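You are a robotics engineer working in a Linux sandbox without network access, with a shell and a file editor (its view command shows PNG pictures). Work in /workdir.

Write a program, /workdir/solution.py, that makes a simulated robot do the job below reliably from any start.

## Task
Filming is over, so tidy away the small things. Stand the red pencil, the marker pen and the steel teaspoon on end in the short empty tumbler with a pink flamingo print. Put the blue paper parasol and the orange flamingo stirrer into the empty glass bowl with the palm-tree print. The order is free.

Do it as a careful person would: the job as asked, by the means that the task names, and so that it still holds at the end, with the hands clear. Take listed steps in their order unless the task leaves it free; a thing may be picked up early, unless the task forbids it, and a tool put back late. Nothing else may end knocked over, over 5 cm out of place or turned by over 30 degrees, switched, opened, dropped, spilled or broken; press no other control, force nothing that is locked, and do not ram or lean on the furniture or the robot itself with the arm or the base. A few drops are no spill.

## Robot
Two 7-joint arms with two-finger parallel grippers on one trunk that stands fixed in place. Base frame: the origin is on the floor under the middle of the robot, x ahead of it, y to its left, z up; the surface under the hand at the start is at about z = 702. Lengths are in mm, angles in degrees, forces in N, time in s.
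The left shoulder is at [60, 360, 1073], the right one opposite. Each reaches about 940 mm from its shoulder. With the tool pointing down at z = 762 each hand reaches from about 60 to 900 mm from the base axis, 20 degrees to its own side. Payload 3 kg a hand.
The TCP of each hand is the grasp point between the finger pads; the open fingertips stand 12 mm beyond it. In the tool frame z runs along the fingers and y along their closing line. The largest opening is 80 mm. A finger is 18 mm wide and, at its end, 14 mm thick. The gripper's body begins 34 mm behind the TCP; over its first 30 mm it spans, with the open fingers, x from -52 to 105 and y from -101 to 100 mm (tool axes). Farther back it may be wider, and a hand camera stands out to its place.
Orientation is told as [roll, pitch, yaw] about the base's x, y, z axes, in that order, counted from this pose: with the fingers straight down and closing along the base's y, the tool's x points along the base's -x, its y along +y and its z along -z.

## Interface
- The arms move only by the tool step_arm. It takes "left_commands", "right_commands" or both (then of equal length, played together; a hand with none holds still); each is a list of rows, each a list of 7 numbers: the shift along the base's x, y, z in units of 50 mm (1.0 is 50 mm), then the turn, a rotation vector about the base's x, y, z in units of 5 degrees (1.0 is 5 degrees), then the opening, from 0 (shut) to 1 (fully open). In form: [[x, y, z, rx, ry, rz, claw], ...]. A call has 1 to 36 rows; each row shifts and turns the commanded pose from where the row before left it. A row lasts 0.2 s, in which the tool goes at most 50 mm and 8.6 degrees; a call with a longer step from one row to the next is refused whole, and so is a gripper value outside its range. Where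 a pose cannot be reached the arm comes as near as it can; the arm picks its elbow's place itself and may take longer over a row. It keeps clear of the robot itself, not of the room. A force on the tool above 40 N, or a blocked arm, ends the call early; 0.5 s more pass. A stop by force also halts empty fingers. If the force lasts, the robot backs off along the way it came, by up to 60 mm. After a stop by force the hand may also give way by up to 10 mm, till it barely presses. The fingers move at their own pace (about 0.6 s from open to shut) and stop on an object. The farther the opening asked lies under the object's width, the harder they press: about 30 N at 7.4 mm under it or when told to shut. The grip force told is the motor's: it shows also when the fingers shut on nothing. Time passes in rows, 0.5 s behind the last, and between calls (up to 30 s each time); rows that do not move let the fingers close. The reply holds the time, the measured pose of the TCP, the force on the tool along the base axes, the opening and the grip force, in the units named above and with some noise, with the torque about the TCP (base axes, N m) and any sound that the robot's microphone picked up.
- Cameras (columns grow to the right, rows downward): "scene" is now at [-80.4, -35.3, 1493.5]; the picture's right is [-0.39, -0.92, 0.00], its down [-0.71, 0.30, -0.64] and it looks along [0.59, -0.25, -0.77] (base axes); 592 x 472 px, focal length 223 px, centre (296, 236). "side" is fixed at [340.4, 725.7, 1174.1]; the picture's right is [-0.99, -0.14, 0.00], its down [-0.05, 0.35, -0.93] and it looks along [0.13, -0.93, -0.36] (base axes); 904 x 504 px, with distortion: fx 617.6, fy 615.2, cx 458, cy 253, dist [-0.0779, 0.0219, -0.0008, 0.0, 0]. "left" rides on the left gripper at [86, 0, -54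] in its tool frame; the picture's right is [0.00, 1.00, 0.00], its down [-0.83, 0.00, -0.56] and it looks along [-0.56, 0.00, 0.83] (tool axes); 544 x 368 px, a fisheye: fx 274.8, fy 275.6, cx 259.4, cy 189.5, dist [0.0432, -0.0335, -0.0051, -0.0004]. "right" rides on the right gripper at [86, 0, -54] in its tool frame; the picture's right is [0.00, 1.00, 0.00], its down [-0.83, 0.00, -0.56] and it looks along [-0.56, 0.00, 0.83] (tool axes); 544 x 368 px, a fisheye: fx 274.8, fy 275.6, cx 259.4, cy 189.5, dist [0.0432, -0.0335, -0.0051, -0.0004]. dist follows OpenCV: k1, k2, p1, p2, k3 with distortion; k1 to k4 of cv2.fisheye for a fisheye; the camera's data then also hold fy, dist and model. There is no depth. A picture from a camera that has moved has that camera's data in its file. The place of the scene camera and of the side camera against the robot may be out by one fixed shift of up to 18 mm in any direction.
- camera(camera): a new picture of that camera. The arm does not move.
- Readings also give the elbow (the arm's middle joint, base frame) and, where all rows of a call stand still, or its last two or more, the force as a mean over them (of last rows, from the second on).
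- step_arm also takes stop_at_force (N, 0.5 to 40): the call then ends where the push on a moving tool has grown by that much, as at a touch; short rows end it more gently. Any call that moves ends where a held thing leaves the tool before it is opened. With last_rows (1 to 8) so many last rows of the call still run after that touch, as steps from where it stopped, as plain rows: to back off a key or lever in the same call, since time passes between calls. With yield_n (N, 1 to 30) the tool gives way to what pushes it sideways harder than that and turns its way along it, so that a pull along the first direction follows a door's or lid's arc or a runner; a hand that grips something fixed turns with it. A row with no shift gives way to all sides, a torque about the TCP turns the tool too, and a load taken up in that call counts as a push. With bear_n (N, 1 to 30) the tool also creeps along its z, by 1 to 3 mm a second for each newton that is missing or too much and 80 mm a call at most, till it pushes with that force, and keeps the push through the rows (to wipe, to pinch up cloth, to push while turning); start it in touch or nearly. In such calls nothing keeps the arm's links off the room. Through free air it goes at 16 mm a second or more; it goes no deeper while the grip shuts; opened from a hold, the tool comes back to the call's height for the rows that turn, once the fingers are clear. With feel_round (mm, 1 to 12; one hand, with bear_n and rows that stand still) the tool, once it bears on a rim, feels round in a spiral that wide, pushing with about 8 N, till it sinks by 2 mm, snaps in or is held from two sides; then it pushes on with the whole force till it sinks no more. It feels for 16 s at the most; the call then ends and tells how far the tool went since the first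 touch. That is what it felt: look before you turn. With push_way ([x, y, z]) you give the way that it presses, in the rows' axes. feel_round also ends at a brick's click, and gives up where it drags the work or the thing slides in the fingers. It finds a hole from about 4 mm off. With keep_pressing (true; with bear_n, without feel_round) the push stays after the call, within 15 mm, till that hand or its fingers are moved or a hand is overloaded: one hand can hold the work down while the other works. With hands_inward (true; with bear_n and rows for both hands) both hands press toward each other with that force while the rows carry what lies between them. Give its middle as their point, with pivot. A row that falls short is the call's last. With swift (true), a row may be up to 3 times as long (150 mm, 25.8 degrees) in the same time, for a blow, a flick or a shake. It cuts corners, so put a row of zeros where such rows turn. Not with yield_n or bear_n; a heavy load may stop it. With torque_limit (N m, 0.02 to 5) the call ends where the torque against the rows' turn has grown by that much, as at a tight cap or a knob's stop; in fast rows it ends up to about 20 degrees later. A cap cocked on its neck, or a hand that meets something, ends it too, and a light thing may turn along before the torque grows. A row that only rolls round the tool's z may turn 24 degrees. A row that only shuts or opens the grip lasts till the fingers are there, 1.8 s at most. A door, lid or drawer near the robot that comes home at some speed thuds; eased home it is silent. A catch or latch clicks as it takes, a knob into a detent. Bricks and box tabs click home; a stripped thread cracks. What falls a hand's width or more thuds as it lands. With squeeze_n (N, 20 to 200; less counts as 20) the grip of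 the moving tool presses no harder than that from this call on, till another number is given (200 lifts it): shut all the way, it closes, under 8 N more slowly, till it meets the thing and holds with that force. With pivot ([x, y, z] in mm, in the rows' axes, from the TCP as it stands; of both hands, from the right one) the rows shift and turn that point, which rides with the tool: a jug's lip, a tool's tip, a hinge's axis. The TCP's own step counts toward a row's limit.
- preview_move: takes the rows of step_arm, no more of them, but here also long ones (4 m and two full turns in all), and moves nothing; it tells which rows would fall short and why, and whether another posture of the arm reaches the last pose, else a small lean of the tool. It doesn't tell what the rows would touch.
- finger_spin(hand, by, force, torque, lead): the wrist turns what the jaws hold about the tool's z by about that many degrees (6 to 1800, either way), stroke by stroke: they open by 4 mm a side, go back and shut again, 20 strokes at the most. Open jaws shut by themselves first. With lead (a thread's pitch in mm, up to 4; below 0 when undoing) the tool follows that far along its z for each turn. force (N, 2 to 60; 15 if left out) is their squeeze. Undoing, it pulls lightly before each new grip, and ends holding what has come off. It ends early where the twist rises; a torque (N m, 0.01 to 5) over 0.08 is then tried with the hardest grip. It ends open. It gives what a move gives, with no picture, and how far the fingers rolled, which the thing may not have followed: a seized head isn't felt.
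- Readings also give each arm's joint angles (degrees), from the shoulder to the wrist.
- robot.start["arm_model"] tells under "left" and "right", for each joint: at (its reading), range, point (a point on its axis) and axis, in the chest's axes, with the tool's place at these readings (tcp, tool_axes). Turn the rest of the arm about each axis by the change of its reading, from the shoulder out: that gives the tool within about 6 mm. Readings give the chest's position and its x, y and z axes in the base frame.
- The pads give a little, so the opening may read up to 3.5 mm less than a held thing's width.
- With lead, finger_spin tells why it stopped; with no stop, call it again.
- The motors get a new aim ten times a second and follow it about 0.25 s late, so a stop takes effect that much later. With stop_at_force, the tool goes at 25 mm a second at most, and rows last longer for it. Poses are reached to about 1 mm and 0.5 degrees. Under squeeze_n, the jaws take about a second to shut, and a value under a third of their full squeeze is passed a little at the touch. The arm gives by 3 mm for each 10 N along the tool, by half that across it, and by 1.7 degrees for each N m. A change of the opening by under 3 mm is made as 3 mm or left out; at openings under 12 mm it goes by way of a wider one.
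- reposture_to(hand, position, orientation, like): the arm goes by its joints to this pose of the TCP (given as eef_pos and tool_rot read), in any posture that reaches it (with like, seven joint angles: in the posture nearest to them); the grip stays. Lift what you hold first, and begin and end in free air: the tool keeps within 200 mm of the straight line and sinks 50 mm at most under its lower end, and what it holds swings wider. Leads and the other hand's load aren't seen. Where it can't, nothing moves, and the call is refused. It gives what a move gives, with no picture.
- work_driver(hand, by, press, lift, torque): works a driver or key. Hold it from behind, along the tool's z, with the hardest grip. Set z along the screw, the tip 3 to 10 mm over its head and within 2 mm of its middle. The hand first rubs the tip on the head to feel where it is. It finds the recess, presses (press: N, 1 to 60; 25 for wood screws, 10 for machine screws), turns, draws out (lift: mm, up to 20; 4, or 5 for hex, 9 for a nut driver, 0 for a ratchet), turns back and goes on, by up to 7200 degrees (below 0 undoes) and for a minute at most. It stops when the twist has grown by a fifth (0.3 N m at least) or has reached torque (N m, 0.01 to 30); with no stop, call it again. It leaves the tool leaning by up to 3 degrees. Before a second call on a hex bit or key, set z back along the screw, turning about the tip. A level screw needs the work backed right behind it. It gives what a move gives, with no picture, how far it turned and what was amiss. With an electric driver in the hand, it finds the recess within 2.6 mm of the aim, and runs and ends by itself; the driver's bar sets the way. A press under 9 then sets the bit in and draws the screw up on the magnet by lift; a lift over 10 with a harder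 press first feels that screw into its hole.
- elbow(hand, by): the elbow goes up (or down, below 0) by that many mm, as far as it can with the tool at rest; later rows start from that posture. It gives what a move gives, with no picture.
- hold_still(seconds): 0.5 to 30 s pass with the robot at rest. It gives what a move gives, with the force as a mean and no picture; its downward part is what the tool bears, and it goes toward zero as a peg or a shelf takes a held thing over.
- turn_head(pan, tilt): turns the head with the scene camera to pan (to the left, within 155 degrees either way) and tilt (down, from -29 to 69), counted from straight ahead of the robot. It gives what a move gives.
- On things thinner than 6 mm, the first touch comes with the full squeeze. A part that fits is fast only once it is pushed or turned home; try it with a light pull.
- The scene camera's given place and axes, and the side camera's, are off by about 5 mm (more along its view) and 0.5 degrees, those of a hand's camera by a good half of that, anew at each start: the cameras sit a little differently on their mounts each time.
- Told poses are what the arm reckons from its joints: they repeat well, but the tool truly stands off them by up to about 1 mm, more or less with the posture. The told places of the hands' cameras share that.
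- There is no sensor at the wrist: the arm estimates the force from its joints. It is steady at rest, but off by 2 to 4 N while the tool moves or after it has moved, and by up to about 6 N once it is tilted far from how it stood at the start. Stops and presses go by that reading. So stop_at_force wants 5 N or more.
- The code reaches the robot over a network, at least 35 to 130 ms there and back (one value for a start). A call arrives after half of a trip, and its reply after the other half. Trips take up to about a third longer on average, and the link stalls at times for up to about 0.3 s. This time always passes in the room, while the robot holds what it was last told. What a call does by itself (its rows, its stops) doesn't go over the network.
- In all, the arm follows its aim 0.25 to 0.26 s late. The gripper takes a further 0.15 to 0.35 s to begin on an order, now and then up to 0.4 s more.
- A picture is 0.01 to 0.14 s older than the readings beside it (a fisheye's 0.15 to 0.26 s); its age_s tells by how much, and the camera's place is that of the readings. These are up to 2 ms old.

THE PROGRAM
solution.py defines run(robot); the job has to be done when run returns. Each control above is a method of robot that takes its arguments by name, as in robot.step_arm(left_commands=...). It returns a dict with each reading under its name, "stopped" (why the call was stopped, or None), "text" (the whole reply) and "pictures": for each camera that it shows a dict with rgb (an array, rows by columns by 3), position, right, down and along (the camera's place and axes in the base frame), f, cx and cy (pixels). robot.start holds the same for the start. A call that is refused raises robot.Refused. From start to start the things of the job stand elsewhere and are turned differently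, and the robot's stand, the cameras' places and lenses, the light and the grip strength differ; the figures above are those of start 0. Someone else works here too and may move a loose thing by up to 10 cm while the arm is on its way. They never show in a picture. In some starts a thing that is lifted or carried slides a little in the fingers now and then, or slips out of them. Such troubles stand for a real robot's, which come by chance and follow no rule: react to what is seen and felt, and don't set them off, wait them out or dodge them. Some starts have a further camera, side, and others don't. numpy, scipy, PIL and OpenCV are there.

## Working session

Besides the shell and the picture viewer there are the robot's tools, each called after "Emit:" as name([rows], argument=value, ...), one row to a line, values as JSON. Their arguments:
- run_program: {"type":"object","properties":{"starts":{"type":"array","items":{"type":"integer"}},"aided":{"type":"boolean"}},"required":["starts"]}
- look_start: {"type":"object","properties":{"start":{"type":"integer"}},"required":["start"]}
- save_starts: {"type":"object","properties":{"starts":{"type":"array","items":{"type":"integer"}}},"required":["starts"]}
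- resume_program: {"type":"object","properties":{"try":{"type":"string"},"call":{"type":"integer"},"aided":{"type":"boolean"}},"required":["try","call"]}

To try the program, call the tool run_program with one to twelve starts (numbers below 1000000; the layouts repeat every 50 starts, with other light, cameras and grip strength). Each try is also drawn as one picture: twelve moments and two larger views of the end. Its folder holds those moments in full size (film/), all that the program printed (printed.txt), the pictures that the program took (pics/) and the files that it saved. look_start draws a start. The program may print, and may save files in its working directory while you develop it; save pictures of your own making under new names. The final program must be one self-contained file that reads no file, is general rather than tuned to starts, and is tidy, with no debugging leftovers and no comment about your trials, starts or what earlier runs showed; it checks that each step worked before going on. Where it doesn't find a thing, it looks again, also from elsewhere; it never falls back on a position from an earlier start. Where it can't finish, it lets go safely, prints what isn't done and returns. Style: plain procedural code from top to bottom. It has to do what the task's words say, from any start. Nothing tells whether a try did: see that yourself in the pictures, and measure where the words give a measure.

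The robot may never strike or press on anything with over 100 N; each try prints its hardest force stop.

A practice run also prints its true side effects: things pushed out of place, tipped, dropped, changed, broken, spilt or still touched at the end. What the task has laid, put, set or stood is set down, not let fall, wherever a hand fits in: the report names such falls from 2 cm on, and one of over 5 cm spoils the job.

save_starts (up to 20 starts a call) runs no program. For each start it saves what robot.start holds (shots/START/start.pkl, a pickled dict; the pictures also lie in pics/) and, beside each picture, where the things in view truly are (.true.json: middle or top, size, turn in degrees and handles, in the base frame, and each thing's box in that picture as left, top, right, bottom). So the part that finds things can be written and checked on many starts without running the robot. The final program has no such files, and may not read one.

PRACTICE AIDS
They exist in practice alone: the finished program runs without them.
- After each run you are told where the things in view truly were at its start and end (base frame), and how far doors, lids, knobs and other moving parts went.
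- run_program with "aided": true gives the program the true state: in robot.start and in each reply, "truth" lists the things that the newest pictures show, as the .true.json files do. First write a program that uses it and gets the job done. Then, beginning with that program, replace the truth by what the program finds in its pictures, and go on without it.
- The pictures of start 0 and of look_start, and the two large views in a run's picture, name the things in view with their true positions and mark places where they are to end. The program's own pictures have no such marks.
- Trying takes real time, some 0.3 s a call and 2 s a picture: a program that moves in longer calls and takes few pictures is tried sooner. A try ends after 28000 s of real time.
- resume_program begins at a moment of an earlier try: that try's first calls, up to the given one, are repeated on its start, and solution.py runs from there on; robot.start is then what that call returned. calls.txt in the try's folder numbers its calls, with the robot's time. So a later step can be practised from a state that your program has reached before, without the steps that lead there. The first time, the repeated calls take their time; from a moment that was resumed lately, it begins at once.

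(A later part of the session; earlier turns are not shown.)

Emit:
run_program(starts=[30,31,32,33,34,35,36,37,38,39])

```text
start 30: the program ran to its end; ended at 671 s after 231 calls; force stops 0; side effects: none; picture: runs/029_start30/film.png
truly, at the start (base frame, mm): pencil middle [503.0, 266.0, 706.0], turned 169.0 degrees; flamingo tumbler middle [730.0, 35.0, 745.0], turned 158.0 degrees; marker pen middle [389.0, 112.0, 711.0], turned -126.0 degrees; teaspoon middle [720.0, 207.0, 709.0], turned 136.0 degrees; paper cocktail parasol middle [871.0, 19.0, 830.0], turned -85.0 degrees; medium palm-print bowl middle [579.0, -169.0, 742.0], turned -23.0 degrees; flamingo stirrer middle [888.0, 29.0, 808.0], turned -89.0 degrees; small palm-print bowl middle [310.0, -180.0, 738.0], turned -90.0 degrees; palm-print tumbler middle [470.0, -350.0, 745.0], turned -90.0 degrees; small flamingo bowl middle [330.0, -340.0, 738.0], turned -90.0 degrees
truly, at the end (base frame, mm): pencil middle [503.0, 266.0, 706.0], turned 169.0 degrees; flamingo tumbler middle [730.0, 35.0, 745.0], turned 158.0 degrees; marker pen middle [738.0, 16.0, 776.0], turned 69.0 degrees; teaspoon middle [723.0, 19.0, 769.0], turned 91.0 degrees; paper cocktail parasol middle [579.0, -167.0, 725.0], turned -36.0 degrees; medium palm-print bowl middle [579.0, -169.0, 742.0], turned -23.0 degrees; flamingo stirrer middle [544.0, -161.0, 759.0], turned 168.0 degrees; flour scoop middle [380.0, -570.0, 723.0], turned -90.0 degrees; small nursery pot middle [545.0, -520.0, 744.0], turned -90.0 degrees; wooden spoon middle [250.0, -570.0, 710.0], turned -90.0 degrees; small flamingo bowl middle [330.0, -340.0, 738.0], turned -90.0 degrees; palm-print tumbler middle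 [470.0, -350.0, 745.0], turned -90.0 degrees; potted tradescantia middle [316.0, -862.0, 863.0], turned -90.0 degrees; kitchen scale tare button middle [499.0, -780.0, 721.0], slid to -0.0 (shut 0.0, open 2.0)
truly, parts that move: kitchen scale tare button slides from 0 (shut) to 2 (open) mm: -0 at the start, -0 to -0 on the way, -0 at the end; left table drawer slides from 0 (shut) to 300 (open) mm: 0 at the start, 0 to 0 on the way, 0 at the end; pull-out reading board slides from 0 (shut) to 150 (open) mm: 150 at the start, 150 to 150 on the way, 150 at the end
Not done: the pencil is not seen in the tumbler

start 31: the program ran to its end; ended at 590 s after 192 calls; force stops 0; side effects: none; picture: runs/029_start31/film.png
truly, at the start (base frame, mm): pencil middle [388.0, 64.0, 706.0], turned 14.0 degrees; flamingo tumbler middle [754.0, 18.0, 745.0], turned -170.0 degrees; marker pen middle [556.0, 44.0, 711.0], turned 122.0 degrees; teaspoon middle [584.0, 206.0, 709.0], turned 168.0 degrees; paper cocktail parasol middle [871.0, 19.0, 830.0], turned -85.0 degrees; medium palm-print bowl middle [577.0, -171.0, 742.0], turned -122.0 degrees; flamingo stirrer middle [888.0, 29.0, 808.0], turned -89.0 degrees; palm-print tumbler middle [470.0, -350.0, 745.0], turned -90.0 degrees; potted climbing plant middle [740.0, -470.0, 815.0], turned -90.0 degrees; small flamingo bowl middle [330.0, -340.0, 738.0], turned -90.0 degrees; small palm-print bowl middle [310.0, -180.0, 738.0], turned -90.0 degrees; small nursery pot middle [545.0, -520.0, 744.0], turned -90.0 degrees; big palm-print bowl middle [850.0, -206.0, 758.0], turned -90.0 degrees
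truly, at the end (base frame, mm): pencil middle [735.0, 37.0, 784.0], turned 110.0 degrees; flamingo tumbler middle [754.0, 18.0, 745.0], turned -170.0 degrees; marker pen middle [765.0, 35.0, 776.0], turned 110.0 degrees; teaspoon middle [755.0, 2.0, 768.0], turned 103.0 degrees; paper cocktail parasol middle [570.0, -169.0, 725.0], turned 145.0 degrees; medium palm-print bowl middle [577.0, -171.0, 742.0], turned -122.0 degrees; flamingo stirrer middle [543.0, -163.0, 760.0], turned 163.0 degrees; flour scoop middle [380.0, -570.0, 723.0], turned -90.0 degrees; small nursery pot middle [545.0, -520.0, 744.0], turned -90.0 degrees; wooden spoon middle [250.0, -570.0, 710.0], turned -90.0 degrees; small flamingo bowl middle [330.0, -340.0, 738.0], turned -90.0 degrees; palm-print tumbler middle [470.0, -350.0, 745.0], turned -90.0 degrees; potted tradescantia middle [316.0, -862.0, 863.0], turned -90.0 degrees; kitchen scale tare button middle [499.0, -780.0, 721.0], slid to -0.0 (shut 0.0, open 2.0)
truly, parts that move: kitchen scale tare button slides from 0 (shut) to 2 (open) mm: -0 at the start, -0 to -0 on the way, -0 at the end; left table drawer slides from 0 (shut) to 300 (open) mm: 0 at the start, 0 to 0 on the way, 0 at the end; pull-out reading board slides from 0 (shut) to 150 (open) mm: 150 at the start, 150 to 150 on the way, 150 at the end
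All put away.

start 32: the program ran to its end; ended at 639 s after 197 calls; force stops 0; side effects: none; picture: runs/029_start32/film.png
truly, at the start (base frame, mm): pencil middle [290.0, 137.0, 706.0], turned -104.0 degrees; flamingo tumbler middle [517.0, -119.0, 745.0], turned -140.0 degrees; marker pen middle [446.0, 43.0, 711.0], turned -157.0 degrees; teaspoon middle [617.0, 55.0, 709.0], turned 32.0 degrees; paper cocktail parasol middle [871.0, 20.0, 830.0], turned -85.0 degrees; medium palm-print bowl middle [625.0, -275.0, 742.0], turned -85.0 degrees; flamingo stirrer middle [888.0, 29.0, 808.0], turned -89.0 degrees; palm-print tumbler middle [470.0, -350.0, 745.0], turned -90.0 degrees; small flamingo bowl middle [330.0, -340.0, 738.0], turned -90.0 degrees; small palm-print bowl middle [310.0, -180.0, 738.0], turned -90.0 degrees; small nursery pot middle [545.0, -520.0, 744.0], turned -90.0 degrees; potted climbing plant middle [740.0, -470.0, 815.0], turned -90.0 degrees
truly, at the end (base frame, mm): pencil middle [487.0, -115.0, 790.0], turned -1.0 degrees; flamingo tumbler middle [517.0, -119.0, 745.0], turned -140.0 degrees; marker pen middle [505.0, -135.0, 775.0], turned 11.0 degrees; teaspoon middle [501.0, -121.0, 768.0], turned 25.0 degrees; paper cocktail parasol middle [623.0, -272.0, 725.0], turned 10.0 degrees; medium palm-print bowl middle [625.0, -275.0, 742.0], turned -85.0 degrees; flamingo stirrer middle [591.0, -264.0, 759.0], turned 169.0 degrees; flour scoop middle [380.0, -570.0, 723.0], turned -90.0 degrees; small nursery pot middle [545.0, -520.0, 744.0], turned -90.0 degrees; wooden spoon middle [250.0, -570.0, 710.0], turned -90.0 degrees; small flamingo bowl middle [330.0, -340.0, 738.0], turned -90.0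 degrees; palm-print tumbler middle [470.0, -350.0, 745.0], turned -90.0 degrees; potted tradescantia middle [316.0, -862.0, 863.0], turned -90.0 degrees; kitchen scale tare button middle [499.0, -780.0, 721.0], slid to -0.0 (shut 0.0, open 2.0)
truly, parts that move: kitchen scale tare button slides from 0 (shut) to 2 (open) mm: -0 at the start, -0 to -0 on the way, -0 at the end; left table drawer slides from 0 (shut) to 300 (open) mm: 0 at the start, 0 to 0 on the way, 0 at the end; pull-out reading board slides from 0 (shut) to 150 (open) mm: 150 at the start, 150 to 150 on the way, 150 at the end
All put away.

start 33: the program ran to its end; ended at 575 s after 190 calls; force stops 0; side effects: none; picture: runs/029_start33/film.png
truly, at the start (base frame, mm): pencil middle [314.0, 281.0, 706.0], turned 153.0 degrees; flamingo tumbler middle [544.0, 31.0, 745.0], turned 72.0 degrees; marker pen middle [407.0, 141.0, 711.0], turned -148.0 degrees; teaspoon middle [800.0, 314.0, 709.0], turned -34.0 degrees; paper cocktail parasol middle [871.0, 120.0, 830.0], turned -85.0 degrees; medium palm-print bowl middle [625.0, -175.0, 742.0], turned -85.0 degrees; flamingo stirrer middle [888.0, 129.0, 808.0], turned -89.0 degrees; big palm-print bowl middle [850.0, -105.0, 758.0], turned -90.0 degrees; palm-print tumbler middle [470.0, -250.0, 745.0], turned -90.0 degrees; potted climbing plant middle [740.0, -370.0, 815.0], turned -90.0 degrees; spotted paper straw middle [892.0, 115.0, 825.0], turned -88.0 degrees; tall flamingo glass middle [879.0, 121.0, 782.0], turned -90.0 degrees; small nursery pot middle [545.0, -420.0, 744.0], turned -90.0 degrees; flamingo tumbler middle [929.0, -260.0, 745.0], turned -90.0 degrees; small palm-print bowl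 middle [310.0, -80.0, 738.0], turned -90.0 degrees; small flamingo bowl middle [330.0, -240.0, 738.0], turned -90.0 degrees
truly, at the end (base frame, mm): pencil middle [521.0, 38.0, 782.0], turned -32.0 degrees; flamingo tumbler middle [544.0, 31.0, 745.0], turned 72.0 degrees; marker pen middle [551.0, 14.0, 773.0], turned 75.0 degrees; teaspoon middle [538.0, 49.0, 769.0], turned -100.0 degrees; paper cocktail parasol middle [618.0, -158.0, 750.0], turned 36.0 degrees; medium palm-print bowl middle [625.0, -175.0, 742.0], turned -85.0 degrees; flamingo stirrer middle [591.0, -163.0, 758.0], turned 169.0 degrees; potted tradescantia middle [316.0, -762.0, 863.0], turned -90.0 degrees; flour scoop middle [380.0, -470.0, 723.0], turned -90.0 degrees; kitchen scale tare button middle [499.0, -680.0, 721.0], slid to -0.0 (shut 0.0, open 2.0); wooden spoon middle [250.0, -470.0, 710.0], turned -90.0 degrees; small nursery pot middle [545.0, -420.0, 744.0], turned -90.0 degrees; kitchen scale middle [585.0, -625.0, 711.0], turned -90.0 degrees
truly, parts that move: kitchen scale tare button slides from 0 (shut) to 2 (open) mm: -0 at the start, -0 to -0 on the way, -0 at the end; left table drawer slides from 0 (shut) to 300 (open) mm: 0 at the start, 0 to 0 on the way, 0 at the end; pull-out reading board slides from 0 (shut) to 150 (open) mm: 150 at the start, 150 to 150 on the way, 150 at the end
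All put away.

start 34: the program ran to its end; ended at 574 s after 198 calls; force stops 0; side effects: none; picture: runs/029_start34/film.png
truly, at the start (base frame, mm): pencil middle [700.0, 288.0, 706.0], turned -3.0 degrees; flamingo tumbler middle [766.0, 191.0, 745.0], turned -142.0 degrees; marker pen middle [343.0, 50.0, 711.0], turned -139.0 degrees; teaspoon middle [463.0, 294.0, 709.0], turned -180.0 degrees; paper cocktail parasol middle [871.0, 70.0, 830.0], turned -85.0 degrees; medium palm-print bowl middle [571.0, -128.0, 742.0], turned 7.0 degrees; flamingo stirrer middle [888.0, 79.0, 808.0], turned -89.0 degrees; big palm-print bowl middle [850.0, -155.0, 758.0], turned -90.0 degrees; spotted paper straw middle [892.0, 65.0, 825.0], turned -88.0 degrees; palm-print tumbler middle [470.0, -300.0, 745.0], turned -90.0 degrees; tall flamingo glass middle [879.0, 71.0, 782.0], turned -90.0 degrees; potted climbing plant middle [740.0, -420.0, 815.0], turned -90.0 degrees
truly, at the end (base frame, mm): pencil middle [759.0, 215.0, 782.0], turned -86.0 degrees; flamingo tumbler middle [766.0, 191.0, 745.0], turned -142.0 degrees; marker pen middle [784.0, 184.0, 778.0], turned -95.0 degrees; teaspoon middle [762.0, 176.0, 767.0], turned 71.0 degrees; paper cocktail parasol middle [573.0, -125.0, 725.0], turned -54.0 degrees; medium palm-print bowl middle [571.0, -128.0, 742.0], turned 7.0 degrees; flamingo stirrer middle [541.0, -108.0, 760.0], turned 151.0 degrees; flour scoop middle [380.0, -520.0, 723.0], turned -90.0 degrees; small nursery pot middle [545.0, -470.0, 744.0], turned -90.0 degrees; wooden spoon middle [250.0, -520.0, 710.0], turned -90.0 degrees; potted tradescantia middle [316.0, -812.0, 863.0], turned -90.0 degrees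; kitchen scale tare button middle [499.0, -730.0, 721.0], slid to -0.0 (shut 0.0, open 2.0); kitchen scale middle [585.0, -675.0, 711.0], turned -90.0 degrees; palm-print tumbler middle [470.0, -300.0, 745.0], turned -90.0 degrees; small flamingo bowl middle [330.0, -290.0, 738.0], turned -90.0 degrees
truly, parts that move: kitchen scale tare button slides from 0 (shut) to 2 (open) mm: -0 at the start, -0 to -0 on the way, -0 at the end; left table drawer slides from 0 (shut) to 300 (open) mm: 0 at the start, 0 to 0 on the way, 0 at the end; pull-out reading board slides from 0 (shut) to 150 (open) mm: 150 at the start, 150 to 150 on the way, 150 at the end
All put away.

start 35: the program ran to its end; ended at 687 s after 224 calls; force stops 0; side effects: none; picture: runs/029_start35/film.png
truly, at the start (base frame, mm): pencil middle [424.0, 176.0, 706.0], turned -19.0 degrees; flamingo tumbler middle [692.0, -11.0, 745.0], turned -59.0 degrees; marker pen middle [538.0, -89.0, 711.0], turned -71.0 degrees; teaspoon middle [604.0, 130.0, 709.0], turned 6.0 degrees; paper cocktail parasol middle [871.0, 19.0, 830.0], turned -85.0 degrees; medium palm-print bowl middle [625.0, -275.0, 742.0], turned -85.0 degrees; flamingo stirrer middle [888.0, 29.0, 808.0], turned -89.0 degrees; palm-print tumbler middle [470.0, -350.0, 745.0], turned -90.0 degrees; potted climbing plant middle [740.0, -470.0, 815.0], turned -90.0 degrees; big palm-print bowl middle [850.0, -206.0, 758.0], turned -90.0 degrees; small palm-print bowl middle [310.0, -180.0, 738.0], turned -90.0 degrees; small flamingo bowl middle [330.0, -340.0, 738.0], turned -90.0 degrees; small nursery pot middle [545.0, -520.0, 744.0], turned -90.0 degrees; spotted paper straw middle [892.0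, 15.0, 825.0], turned -88.0 degrees
truly, at the end (base frame, mm): pencil middle [707.0, -21.0, 792.0], turned -86.0 degrees; flamingo tumbler middle [692.0, -11.0, 745.0], turned -59.0 degrees; marker pen middle [676.0, 1.0, 776.0], turned -82.0 degrees; teaspoon middle [689.0, 5.0, 768.0], turned -62.0 degrees; paper cocktail parasol middle [646.0, -283.0, 750.0], turned 87.0 degrees; medium palm-print bowl middle [625.0, -275.0, 742.0], turned -85.0 degrees; flamingo stirrer middle [594.0, -258.0, 759.0], turned 150.0 degrees; flour scoop middle [380.0, -570.0, 723.0], turned -90.0 degrees; small nursery pot middle [545.0, -520.0, 744.0], turned -90.0 degrees; wooden spoon middle [250.0, -570.0, 710.0], turned -90.0 degrees; small flamingo bowl middle [330.0, -340.0, 738.0], turned -90.0 degrees; palm-print tumbler middle [470.0, -350.0, 745.0], turned -90.0 degrees; potted tradescantia middle [316.0, -862.0, 863.0], turned -90.0 degrees; kitchen scale tare button middle [499.0, -780.0, 721.0], slid to -0.0 (shut 0.0, open 2.0)
truly, parts that move: kitchen scale tare button slides from 0 (shut) to 2 (open) mm: -0 at the start, -0 to -0 on the way, -0 at the end; left table drawer slides from 0 (shut) to 300 (open) mm: 0 at the start, 0 to 0 on the way, 0 at the end; pull-out reading board slides from 0 (shut) to 150 (open) mm: 150 at the start, 150 to 150 on the way, 150 at the end
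All put away.

start 36: the program ran to its end; ended at 605 s after 203 calls; force stops 0; side effects: none; picture: runs/029_start36/film.png
truly, at the start (base frame, mm): pencil middle [456.0, 201.0, 706.0], turned 17.0 degrees; flamingo tumbler middle [438.0, 23.0, 745.0], turned -56.0 degrees; marker pen middle [291.0, 130.0, 711.0], turned -163.0 degrees; teaspoon middle [725.0, 187.0, 709.0], turned 10.0 degrees; paper cocktail parasol middle [871.0, 20.0, 830.0], turned -85.0 degrees; medium palm-print bowl middle [614.0, -182.0, 742.0], turned -90.0 degrees; flamingo stirrer middle [888.0, 29.0, 808.0], turned -89.0 degrees; palm-print tumbler middle [470.0, -350.0, 745.0], turned -90.0 degrees; small palm-print bowl middle [310.0, -180.0, 738.0], turned -90.0 degrees; big palm-print bowl middle [850.0, -205.0, 758.0], turned -90.0 degrees; small flamingo bowl middle [330.0, -340.0, 738.0], turned -90.0 degrees; potted climbing plant middle [740.0, -470.0, 815.0], turned -90.0 degrees; spotted paper straw middle [892.0, 15.0, 825.0], turned -88.0 degrees; tall flamingo glass middle [879.0, 21.0, 782.0], turned -90.0 degrees; small nursery pot middle [545.0, -520.0, 744.0], turned -90.0 degrees; left table drawer middle [405.0, -93.0, 597.0], slid to 0.0 (shut 0.0, open 300.0)
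truly, at the end (base frame, mm): pencil middle [422.0, 23.0, 792.0], turned 138.0 degrees; flamingo tumbler middle [438.0, 23.0, 745.0], turned -56.0 degrees; marker pen middle [423.0, 35.0, 774.0], turned -180.0 degrees; teaspoon middle [421.0, 21.0, 769.0], turned -11.0 degrees; paper cocktail parasol middle [611.0, -184.0, 727.0], turned -21.0 degrees; medium palm-print bowl middle [614.0, -182.0, 742.0], turned -90.0 degrees; flamingo stirrer middle [579.0, -176.0, 759.0], turned 168.0 degrees; flour scoop middle [380.0, -570.0, 723.0], turned -90.0 degrees; small nursery pot middle [545.0, -520.0, 744.0], turned -90.0 degrees; wooden spoon middle [250.0, -570.0, 710.0], turned -90.0 degrees; small flamingo bowl middle [330.0, -340.0, 738.0], turned -90.0 degrees; palm-print tumbler middle [470.0, -350.0, 745.0], turned -90.0 degrees; potted tradescantia middle [316.0, -862.0, 863.0], turned -90.0 degrees; kitchen scale tare button middle [499.0, -780.0, 721.0], slid to -0.0 (shut 0.0, open 2.0)
truly, parts that move: left table drawer slides from 0 (shut) to 300 (open) mm: 0 at the start, 0 to 0 on the way, 0 at the end; kitchen scale tare button slides from 0 (shut) to 2 (open) mm: -0 at the start, -0 to -0 on the way, -0 at the end; pull-out reading board slides from 0 (shut) to 150 (open) mm: 150 at the start, 150 to 150 on the way, 150 at the end
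All put away.

start 37: the program ran to its end; ended at 614 s after 201 calls; force stops 0; side effects: none; picture: runs/029_start37/film.png
truly, at the start (base frame, mm): pencil middle [378.0, 198.0, 706.0], turned -165.0 degrees; flamingo tumbler middle [673.0, 137.0, 745.0], turned 11.0 degrees; marker pen middle [519.0, 50.0, 711.0], turned 156.0 degrees; teaspoon middle [811.0, 135.0, 709.0], turned 122.0 degrees; paper cocktail parasol middle [871.0, 19.0, 830.0], turned -85.0 degrees; medium palm-print bowl middle [589.0, -197.0, 742.0], turned 86.0 degrees; flamingo stirrer middle [888.0, 29.0, 808.0], turned -89.0 degrees; palm-print tumbler middle [470.0, -350.0, 745.0], turned -90.0 degrees; potted climbing plant middle [740.0, -470.0, 815.0], turned -90.0 degrees; big palm-print bowl middle [850.0, -206.0, 758.0], turned -90.0 degrees; small nursery pot middle [545.0, -520.0, 744.0], turned -90.0 degrees; small flamingo bowl middle [330.0, -340.0, 738.0], turned -90.0 degrees
truly, at the end (base frame, mm): pencil middle [659.0, 113.0, 784.0], turned 85.0 degrees; flamingo tumbler middle [674.0, 136.0, 745.0], turned 10.0 degrees; marker pen middle [692.0, 144.0, 776.0], turned 74.0 degrees; teaspoon middle [670.0, 121.0, 768.0], turned 70.0 degrees; paper cocktail parasol middle [595.0, -198.0, 725.0], turned -13.0 degrees; medium palm-print bowl middle [589.0, -197.0, 742.0], turned 86.0 degrees; flamingo stirrer middle [554.0, -189.0, 759.0], turned 167.0 degrees; flour scoop middle [380.0, -570.0, 723.0], turned -90.0 degrees; small nursery pot middle [545.0, -520.0, 744.0], turned -90.0 degrees; wooden spoon middle [250.0, -570.0, 710.0], turned -90.0 degrees; small flamingo bowl middle [330.0, -340.0, 738.0], turned -90.0 degrees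; palm-print tumbler middle [470.0, -350.0, 745.0], turned -90.0 degrees; potted tradescantia middle [316.0, -862.0, 863.0], turned -90.0 degrees; kitchen scale tare button middle [499.0, -780.0, 721.0], slid to -0.0 (shut 0.0, open 2.0)
truly, parts that move: kitchen scale tare button slides from 0 (shut) to 2 (open) mm: -0 at the start, -0 to -0 on the way, -0 at the end; left table drawer slides from 0 (shut) to 300 (open) mm: 0 at the start, 0 to 0 on the way, 0 at the end; pull-out reading board slides from 0 (shut) to 150 (open) mm: 150 at the start, 150 to 150 on the way, 150 at the end
All put away.

start 38: the program ran to its end; ended at 636 s after 205 calls; force stops 0; side effects: none; picture: runs/029_start38/film.png
truly, at the start (base frame, mm): pencil middle [523.0, -107.0, 706.0], turned 170.0 degrees; flamingo tumbler middle [450.0, 26.0, 745.0], turned 126.0 degrees; marker pen middle [576.0, 62.0, 711.0], turned -89.0 degrees; teaspoon middle [532.0, 204.0, 709.0], turned 91.0 degrees; paper cocktail parasol middle [871.0, 19.0, 830.0], turned -85.0 degrees; medium palm-print bowl middle [625.0, -275.0, 742.0], turned -85.0 degrees; flamingo stirrer middle [888.0, 29.0, 808.0], turned -89.0 degrees; palm-print tumbler middle [470.0, -350.0, 745.0], turned -90.0 degrees; potted climbing plant middle [740.0, -470.0, 815.0], turned -90.0 degrees; big palm-print bowl middle [850.0, -206.0, 758.0], turned -90.0 degrees; small nursery pot middle [545.0, -520.0, 744.0], turned -90.0 degrees; spotted paper straw middle [892.0, 15.0, 825.0], turned -88.0 degrees; small flamingo bowl middle [330.0, -340.0, 738.0], turned -90.0 degrees; small palm-print bowl middle [310.0, -180.0, 738.0], turned -90.0 degrees; flamingo tumbler middle [929.0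, -360.0, 745.0], turned -90.0 degrees; tall flamingo glass middle [879.0, 20.0, 782.0], turned -90.0 degrees
truly, at the end (base frame, mm): pencil middle [467.0, 5.0, 784.0], turned -74.0 degrees; flamingo tumbler middle [450.0, 26.0, 745.0], turned 126.0 degrees; marker pen middle [430.0, 29.0, 777.0], turned -169.0 degrees; teaspoon middle [434.0, 17.0, 769.0], turned 3.0 degrees; paper cocktail parasol middle [620.0, -275.0, 725.0], turned -128.0 degrees; medium palm-print bowl middle [625.0, -275.0, 742.0], turned -85.0 degrees; flamingo stirrer middle [612.0, -242.0, 760.0], turned 132.0 degrees; flour scoop middle [380.0, -570.0, 723.0], turned -90.0 degrees; small nursery pot middle [545.0, -520.0, 744.0], turned -90.0 degrees; wooden spoon middle [250.0, -570.0, 710.0], turned -90.0 degrees; small flamingo bowl middle [330.0, -340.0, 738.0], turned -90.0 degrees; palm-print tumbler middle [470.0, -350.0, 745.0], turned -90.0 degrees; potted tradescantia middle [316.0, -862.0, 863.0], turned -90.0 degrees; kitchen scale tare button middle [499.0, -780.0, 721.0], slid to -0.0 (shut 0.0, open 2.0)
truly, parts that move: kitchen scale tare button slides from 0 (shut) to 2 (open) mm: -0 at the start, -0 to -0 on the way, -0 at the end; left table drawer slides from 0 (shut) to 300 (open) mm: 0 at the start, 0 to 0 on the way, 0 at the end; pull-out reading board slides from 0 (shut) to 150 (open) mm: 150 at the start, 150 to 150 on the way, 150 at the end
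All put away.

start 39: the program ran to its end; ended at 582 s after 193 calls; force stops 0; side effects: none; picture: runs/029_start39/film.png
truly, at the start (base frame, mm): pencil middle [347.0, 160.0, 706.0], turned 2.0 degrees; flamingo tumbler middle [517.0, -31.0, 745.0], turned 91.0 degrees; marker pen middle [650.0, -142.0, 711.0], turned 166.0 degrees; teaspoon middle [697.0, 210.0, 709.0], turned -3.0 degrees; paper cocktail parasol middle [871.0, 19.0, 830.0], turned -85.0 degrees; medium palm-print bowl middle [625.0, -275.0, 742.0], turned -85.0 degrees; flamingo stirrer middle [888.0, 29.0, 808.0], turned -89.0 degrees; palm-print tumbler middle [470.0, -350.0, 745.0], turned -90.0 degrees; potted climbing plant middle [740.0, -470.0, 815.0], turned -90.0 degrees; big palm-print bowl middle [850.0, -206.0, 758.0], turned -90.0 degrees; small nursery pot middle [545.0, -520.0, 744.0], turned -90.0 degrees; small flamingo bowl middle [330.0, -340.0, 738.0], turned -90.0 degrees; small palm-print bowl middle [310.0, -180.0, 738.0], turned -90.0 degrees; spotted paper straw middle [892.0, 15.0, 825.0], turned -88.0 degrees; flamingo tumbler middle [929.0, -360.0, 745.0], turned -90.0 degrees; tall flamingo glass middle [879.0, 20.0, 782.0], turned -90.0 degrees
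truly, at the end (base frame, mm): pencil middle [504.0, -33.0, 793.0], turned -114.0 degrees; flamingo tumbler middle [517.0, -31.0, 745.0], turned 91.0 degrees; marker pen middle [503.0, -44.0, 776.0], turned 173.0 degrees; teaspoon middle [502.0, -32.0, 768.0], turned 11.0 degrees; paper cocktail parasol middle [625.0, -271.0, 725.0], turned 35.0 degrees; medium palm-print bowl middle [625.0, -275.0, 742.0], turned -85.0 degrees; flamingo stirrer middle [591.0, -270.0, 760.0], turned 149.0 degrees; flour scoop middle [380.0, -570.0, 723.0], turned -90.0 degrees; small nursery pot middle [545.0, -520.0, 744.0], turned -90.0 degrees; wooden spoon middle [250.0, -570.0, 710.0], turned -90.0 degrees; small flamingo bowl middle [330.0, -340.0, 738.0], turned -90.0 degrees; palm-print tumbler middle [470.0, -350.0, 745.0], turned -90.0 degrees; potted tradescantia middle [316.0, -862.0, 863.0], turned -90.0 degrees; kitchen scale tare button middle [499.0, -780.0, 721.0], slid to -0.0 (shut 0.0, open 2.0)
truly, parts that move: kitchen scale tare button slides from 0 (shut) to 2 (open) mm: -0 at the start, -0 to -0 on the way, -0 at the end; left table drawer slides from 0 (shut) to 300 (open) mm: 0 at the start, 0 to 0 on the way, 0 at the end; pull-out reading board slides from 0 (shut) to 150 (open) mm: 150 at the start, 150 to 150 on the way, 150 at the end
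All put away.
```

View /workdir/runs/029_start30/film.png

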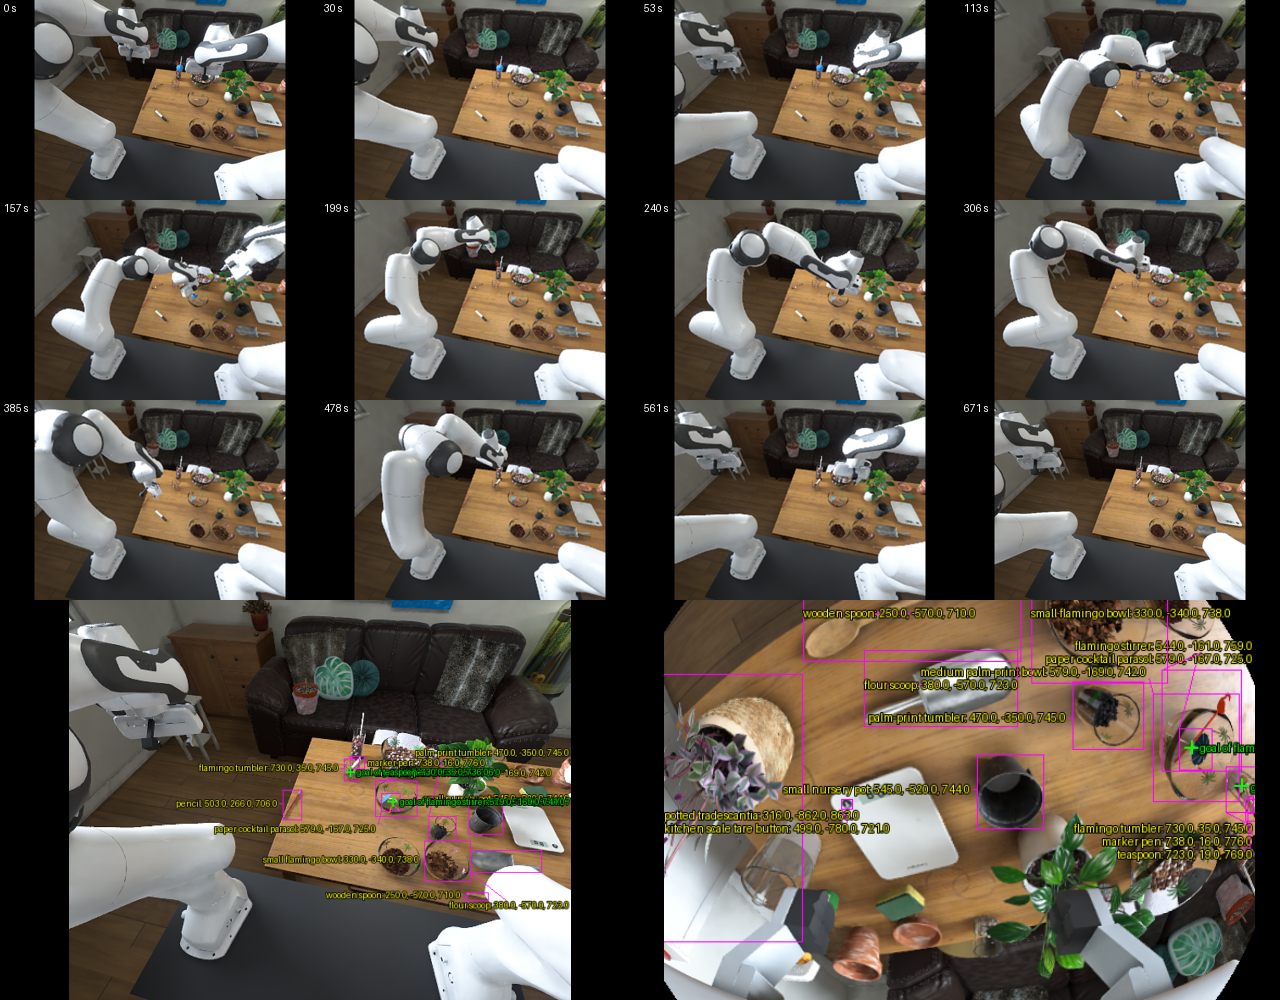

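```bash
cd /workdir && cat src/70_know*; tail -60 runs/029_start30/calls.txt | tr '\n' ';'
```

```text
# ---------------------------------------------------------------- keeping track of the things

def survey(job):
    """Pictures of the whole table from both hands."""
    views = []
    for hand in HANDS:
        park(job, other(hand))
        job['gap'][hand] = 80
        for x, y, height, azimuth, tilt, spin in SURVEY[hand]:
            go_to(job, hand, [x, y, job['table'] + height], tool_pose(azimuth, tilt, spin))
            views.append(photograph(job, hand))
    return views


def map_vessels(job, views):
    """Finds all vessels and foliage, and among the vessels the two that the task names."""
    table, (low, high) = job['table'], TABLE_SEARCH + [[50, -40], [-20, -40]]
    found = find_rims(views, low, high, table + np.arange(66, 125, 4), np.arange(28, 120, 2.))
    rims = [rim for score, rim in found if score > 0.22]
    job['leaves'], job['rims'], job['things'] = find_leaves(views, table, rims), dict(enumerate(rims)), {}
    for name, (radius, height, colour) in VESSELS.items():
        fits = {}
        for key, rim in job['rims'].items():
            if abs(rim[3] - radius) < 6 and abs(rim[2] - table - height) < 10:
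                printed, filled = print_and_filling(views, rim, table, colour)
                fits[key] = ramp(printed, 0.003, 0.012) - filled
        if fits and max(fits.values()) > 0.45:
            job['rims'][name] = np.r_[job['rims'].pop(max(fits, key=fits.get))[:2], table + height, radius]


def sight_vessel(job, name, views):
    """The best rim near a vessel's known place: its score, the way to it, and how many views show both places."""
    rim = job['rims'][name]
    views = best_views(views, rim[:3], 4)
    found = find_rims(views, rim[:2] - 125, rim[:2] + 125, [rim[2]], [0.988 * rim[3] - 0.5])
    found = [(score - norm(new[:2] - rim[:2]) / 2000, new) for score, new in found[:4]
             if not any(overlap(new, rest) for key, rest in job['rims'].items() if key != name)]
    score, new = max(found, key=lambda pair: pair[0], default=(0, rim))
    rings = np.vstack([round_points(circle, [rim[3]], [rim[2]]) for circle in (rim, new)])
    witnesses = sum(np.isnan(sample(view, rings, 'light')).mean(1).max() < 0.4 for view in views)
    return score, np.r_[new[:2] - rim[:2], 0], witnesses


def track_vessel(job, name, views):
    """Follows a vessel, and what is in it, to where the views show it; tells whether they leave no doubt."""
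    score, moved, witnesses = sight_vessel(job, name, views)
    note(job, 'track', name, round(score, 2), moved.round(1)[:2], witnesses) if 0 < score < 0.2 or norm(moved) > 5 else None
    if score < 0.14 or norm(moved) > 8 and (score < 0.18 or witnesses < 2):
        return False
    job['rims'][name][:3] += moved
    for thing in job['things'].values():
        if thing['where'] == name:
            thing['foot'] = thing['foot'] + moved
    return True


def check_vessel(job, hand, name, views):
    """Tracks a vessel, with pictures of its own if the given views don't show it."""
    more = []
    while not track_vessel(job, name, more or views) and len(more) < 3:
        more.append(look_at(job, hand, job['rims'][name][None, :3], more))
    note(job, 'checked', name, len(more)) if len(more) > 1 else None


def vessel_at(job, point):
    for name in OPEN_VESSELS:
        rim = job['rims'].get(name)
        if rim is not None and norm(point[:2] - rim[:2]) < rim[3] and point[2] < rim[2] + 10:
            return name
    return 'table'


def lookalikes(job, kind):
    """What is known and could be taken for this thing, as balls: the other red thing, or all that is like steel."""
    kinds = {'teaspoon': THINGS, 'stirrer': ['pencil'], 'pencil': ['stirrer']}.get(kind, [])
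    balls = [body(thing) + [0, 0, 0, 1] for name, thing in job['things'].items() if thing['seen'] and name in kinds]
    if kind == 'teaspoon' and 'tumbler' in job['rims']:
        rim = job['rims']['tumbler']
        balls.append(np.c_[rim[:3] + (rim[3] - 1) * direction(np.arange(0, 360, 3)), np.full(120, 1.5)])
    return balls


def recognise(job, kind, views, low, high, expected, least):
    """Finds a thing in a stretch of the table, lying or in a vessel, and keeps its pose; None if it isn't seen."""
    table, low, high = job['table'], np.maximum(low, job['area'][0]), np.minimum(high, job['area'][1])
    job['things'].pop(kind, None)
    if np.any(high - low < 10):
        return None
    if balls := lookalikes(job, kind):
        views = [blanked(view, np.vstack(balls)) for view in views]
    fits = []
    if kind != 'parasol':
        fits += [find_leaning(kind, name, views, table, rim) for name, rim in job['rims'].items()
                 if (name == expected or name in VESSELS) and np.all((rim[:2] > low - 30) & (rim[:2] < high + 30))]
    if kind != 'parasol' and kind in GOAL:
        fits.append(find_lying(kind, views, table, low, high, list(job['rims'].values()) + job['ruled_out'][kind]))

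    def merit(fit):
        if fit['where'] == 'table':
            return fit['score'] + {'parasol': 0.2, 'stirrer': 0.1}.get(kind, 0)
        behind_glass = {'teaspoon': 0.25, 'pencil': 0.42}.get(kind, 0.35)
        return fit['score'] + behind_glass * (fit['where'] == expected or kind == 'parasol')

    if kind in HEADS and all(fit['score'] < 0.62 for fit in fits):
        where = 'glass' if (kind, expected) == ('parasol', 'glass') else 'aloft'
        fit = find_aloft(kind, views, table, low, high, where)
        end = lower_end(kind, fit['foot'][None], fit['axes'][None])[0][0]
        fits.append({**fit, 'where': vessel_at(job, end), 'score': fit['score'] - 0.15 * (kind != 'parasol')})
    best = max(fits, key=merit, default=None)
    note(job, 'rec', kind, *['%.3s %.2f' % (f['where'], f['score']) for f in fits], *([along(best, LENGTH[kind] / 2).round(), best['axes'][:, 2].round(2)] if best else []))
    if best and merit(best) > least:
        job['things'][kind] = {**best, 'seen': True}
    return job['things'].get(kind)


def map_glass(job, views):
    """Finds the tall glass that the parasol stands in, and the straw that is to stay there."""
    spot = along(job['things']['parasol'], 40)
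    heights, radii = spot[2] + np.arange(10, 65, 2), np.arange(26, 42, 2.)
    rims = find_rims(best_views(views, spot, 5), spot - 45, spot + 45, heights, radii)
    job['rims']['glass'] = rims[0][1] + [0, 0, 1, 1] if rims else np.r_[spot[:2], spot[2] + 40, 40]
    job['things']['parasol']['where'] = 'glass'
    note(job, 'glass', job['rims']['glass'].round(1))
    recognise(job, 'straw', views, spot[:2] - 40, spot[:2] + 40, 'glass', 0.9)


def take_stock(job, views):
    """Finds the vessels, and every thing whose place isn't known."""
    if not all(name in job['rims'] and track_vessel(job, name, views) for name in VESSELS):
        map_vessels(job, views)
    for kind in sorted(GOAL, key=lambda kind: kind == 'teaspoon'):
        if kind not in job['things']:
            expected = GOAL[kind] if kind in job['put_in'] else 'glass' if kind == 'stirrer' else 'table'
            thing = recognise(job, kind, views, *job['area'], expected, 0.5 if expected == 'table' else 0.6)
            if kind == 'parasol' and thing and 'glass' not in job['rims'] and thing['foot'][2] > job['table'] + 30:
                map_glass(job, views)


def look_for(job, kind):
    """Takes a close look where a thing is thought to be, then farther round; gives the thing as it is seen, or None."""
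    thing = job['things'][kind]
    where, spot = thing['where'], along(thing, LENGTH[kind] / 2)
    points = along(thing, LENGTH[kind] * np.linspace(0.7 if where == 'glass' else 0, 1, 5))
    if where == 'table' and not thing['seen']:
        points = np.array([[*spot[:2], job['table']]])
    hand, views, found = nearer_hand(spot), [], None
    park(job, other(hand))
    if where == 'table':
        del job['things'][kind]
    for count, reach in ((2 if where == 'table' and kind not in HEADS else 3, 125), (4, 125), (6, 250)):
        while len(views) < count:
            views.append(look_at(job, hand, points, views))
        if where == 'glass':
            track_vessel(job, where, views)
        for name in VESSELS:
            if norm(job['rims'][name][:2] - spot[:2]) < 300:
                check_vessel(job, hand, name, views)
        if found := recognise(job, kind, views, spot[:2] - reach, spot[:2] + reach, where, 0.64):
            break
    if not found and where == 'table' and thing['seen']:
        job['ruled_out'][kind].append(np.r_[spot, 50])
    if found and found['where'] != 'table':
        look_at_neighbours(job, found, views)
    return found


def look_at_neighbours(job, thing, views):
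    """Updates the other things in a thing's vessel, which it may have nudged."""
    spot = job['rims'][thing['where']][:2]
    for kind in ('straw', 'parasol', 'marker', 'pencil'):
        known = job['things'].get(kind)
        if known and known is not thing and known['where'] == thing['where']:
            job['things'][kind] = recognise(job, kind, views, spot - 110, spot + 110, known['where'], 0.68) or known


def still_there(job, hand, thing):
    """Whether the hand's camera shows the thing in its known place, or a closer look has confirmed that place."""
    kind, views, lying = thing['kind'], [photograph(job, hand)], thing['where'] == 'table'
    fits = [fit_pose(kind, where, views, thing['foot'][None], thing['axes'][None], [(1.5, 1.5, 0), (0, 0, 1)], 1)
            for where in (('table', 'glare') if lying else (thing['where'],))]
    best = max(fits, key=lambda fit: fit['score'])
    note(job, 'pregrip', round(best['score'], 2), (along(best, 70) - along(thing, 70)).round(1)) if best['score'] < 0.7 or norm(best['foot'] - thing['foot']) > 5 else None
    if best['score'] > (0.45 if lying else 0.3) and norm(best['foot'] - thing['foot']) < 9:
        return True
    middle = along(thing, LENGTH[kind] / 2)
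    job['doubted'].append(middle)
    return np.sum(norm(np.array(job['doubted']) - middle) < 7) > 1


def check_hold(job, hand, from_aside, own):
    """Measures how the thing has swung or slid in the fingers, and keeps its new pose if the views leave no doubt."""
    hold, (p, R) = job['hold'][hand], pose(job, hand)
    kind, way = hold['kind'], hold['axes'][:, 2]
    swing, slide, aside = combinations(np.arange(-45, 46, 1.5), range(-24, 25, 4), range(-6, 7, 3))
    turns = rotation(np.outer(swing, [0, 1, 0]))
    feet = hold['foot'] + np.outer(slide, way) + np.outer(aside, np.cross(way, [0, 1, 0]))
    feet, axes = p + np.einsum('nij,nj->ni', turns, feet) @ R.T, R @ turns @ hold['axes']

    def strayed(feet, axes):
        off = (feet - p) @ R - hold['foot']
        return np.maximum(norm(off), norm(off + LENGTH[kind] * (axes[..., 2] @ R - way)))

    def between_pads(feet, axes):
        feet, ways = (feet - p) @ R, axes[..., 2] @ R
        off_pads = norm(np.cross(feet, ways) - np.cross(hold['foot'], way))
        slid = np.abs(dot(feet, ways) - hold['foot'] @ way)
        return -0.02 * (off_pads - 7).clip(0) - 0.02 * (slid - 25).clip(0) - 0.5 * np.abs(ways[:, 1])

    same, free = (fit_pose(kind, 'hand', [from_aside, from_aside, own], feet, axes, [(2, 2, 2)] * 2, 3, allowed)
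                  for allowed in (lambda *poses: -0.1 * (strayed(*poses) - 7).clip(0), between_pads))
    note(job, 'hold', kind, '%.2f %.2f' % (same['score'], free['score']), 'by', strayed(free['foot'], free['axes']).round(), 'gap', job['now'][hand + '_finger_gap'])
    if free['score'] > max(0.48, same['score'] + 0.19):
        hold.update(hold_of(free, p, R))
172 490.7 s camera;173 495.3 s step_arm;174 495.4 s camera;175 503.4 s step_arm;176 507.0 s step_arm;177 507.1 s camera;178 509.7 s step_arm;179 509.7 s camera;180 523.1 s step_arm;181 524.5 s step_arm;182 528.3 s step_arm;183 528.4 s camera;184 531.0 s step_arm;185 531.1 s camera;186 535.7 s step_arm;187 535.8 s camera;188 540.2 s step_arm;189 540.3 s camera;190 542.7 s step_arm;191 542.8 s camera;192 550.6 s step_arm;193 554.8 s step_arm;194 558.2 s step_arm;195 558.2 s camera;196 560.9 s step_arm;197 561.0 s camera;198 565.6 s step_arm;199 565.6 s camera;200 573.6 s step_arm;201 577.4 s step_arm;202 577.4 s camera;203 580.5 s step_arm;204 580.5 s camera;205 593.9 s step_arm;206 597.3 s step_arm;207 601.1 s step_arm;208 601.2 s camera;209 603.8 s step_arm;210 603.9 s camera;211 608.5 s step_arm;212 608.6 s camera;213 613.2 s step_arm;214 613.3 s camera;215 616.0 s step_arm;216 616.0 s camera;217 623.9 s step_arm;218 627.6 s step_arm;219 631.0 s step_arm;220 631.1 s camera;221 633.7 s step_arm;222 633.9 s camera;223 638.5 s step_arm;224 638.6 s camera;225 646.5 s step_arm;226 650.3 s step_arm;227 650.4 s camera;228 653.9 s step_arm;229 653.9 s camera;230 668.0 s step_arm;231 671.4 s step_arm;
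```

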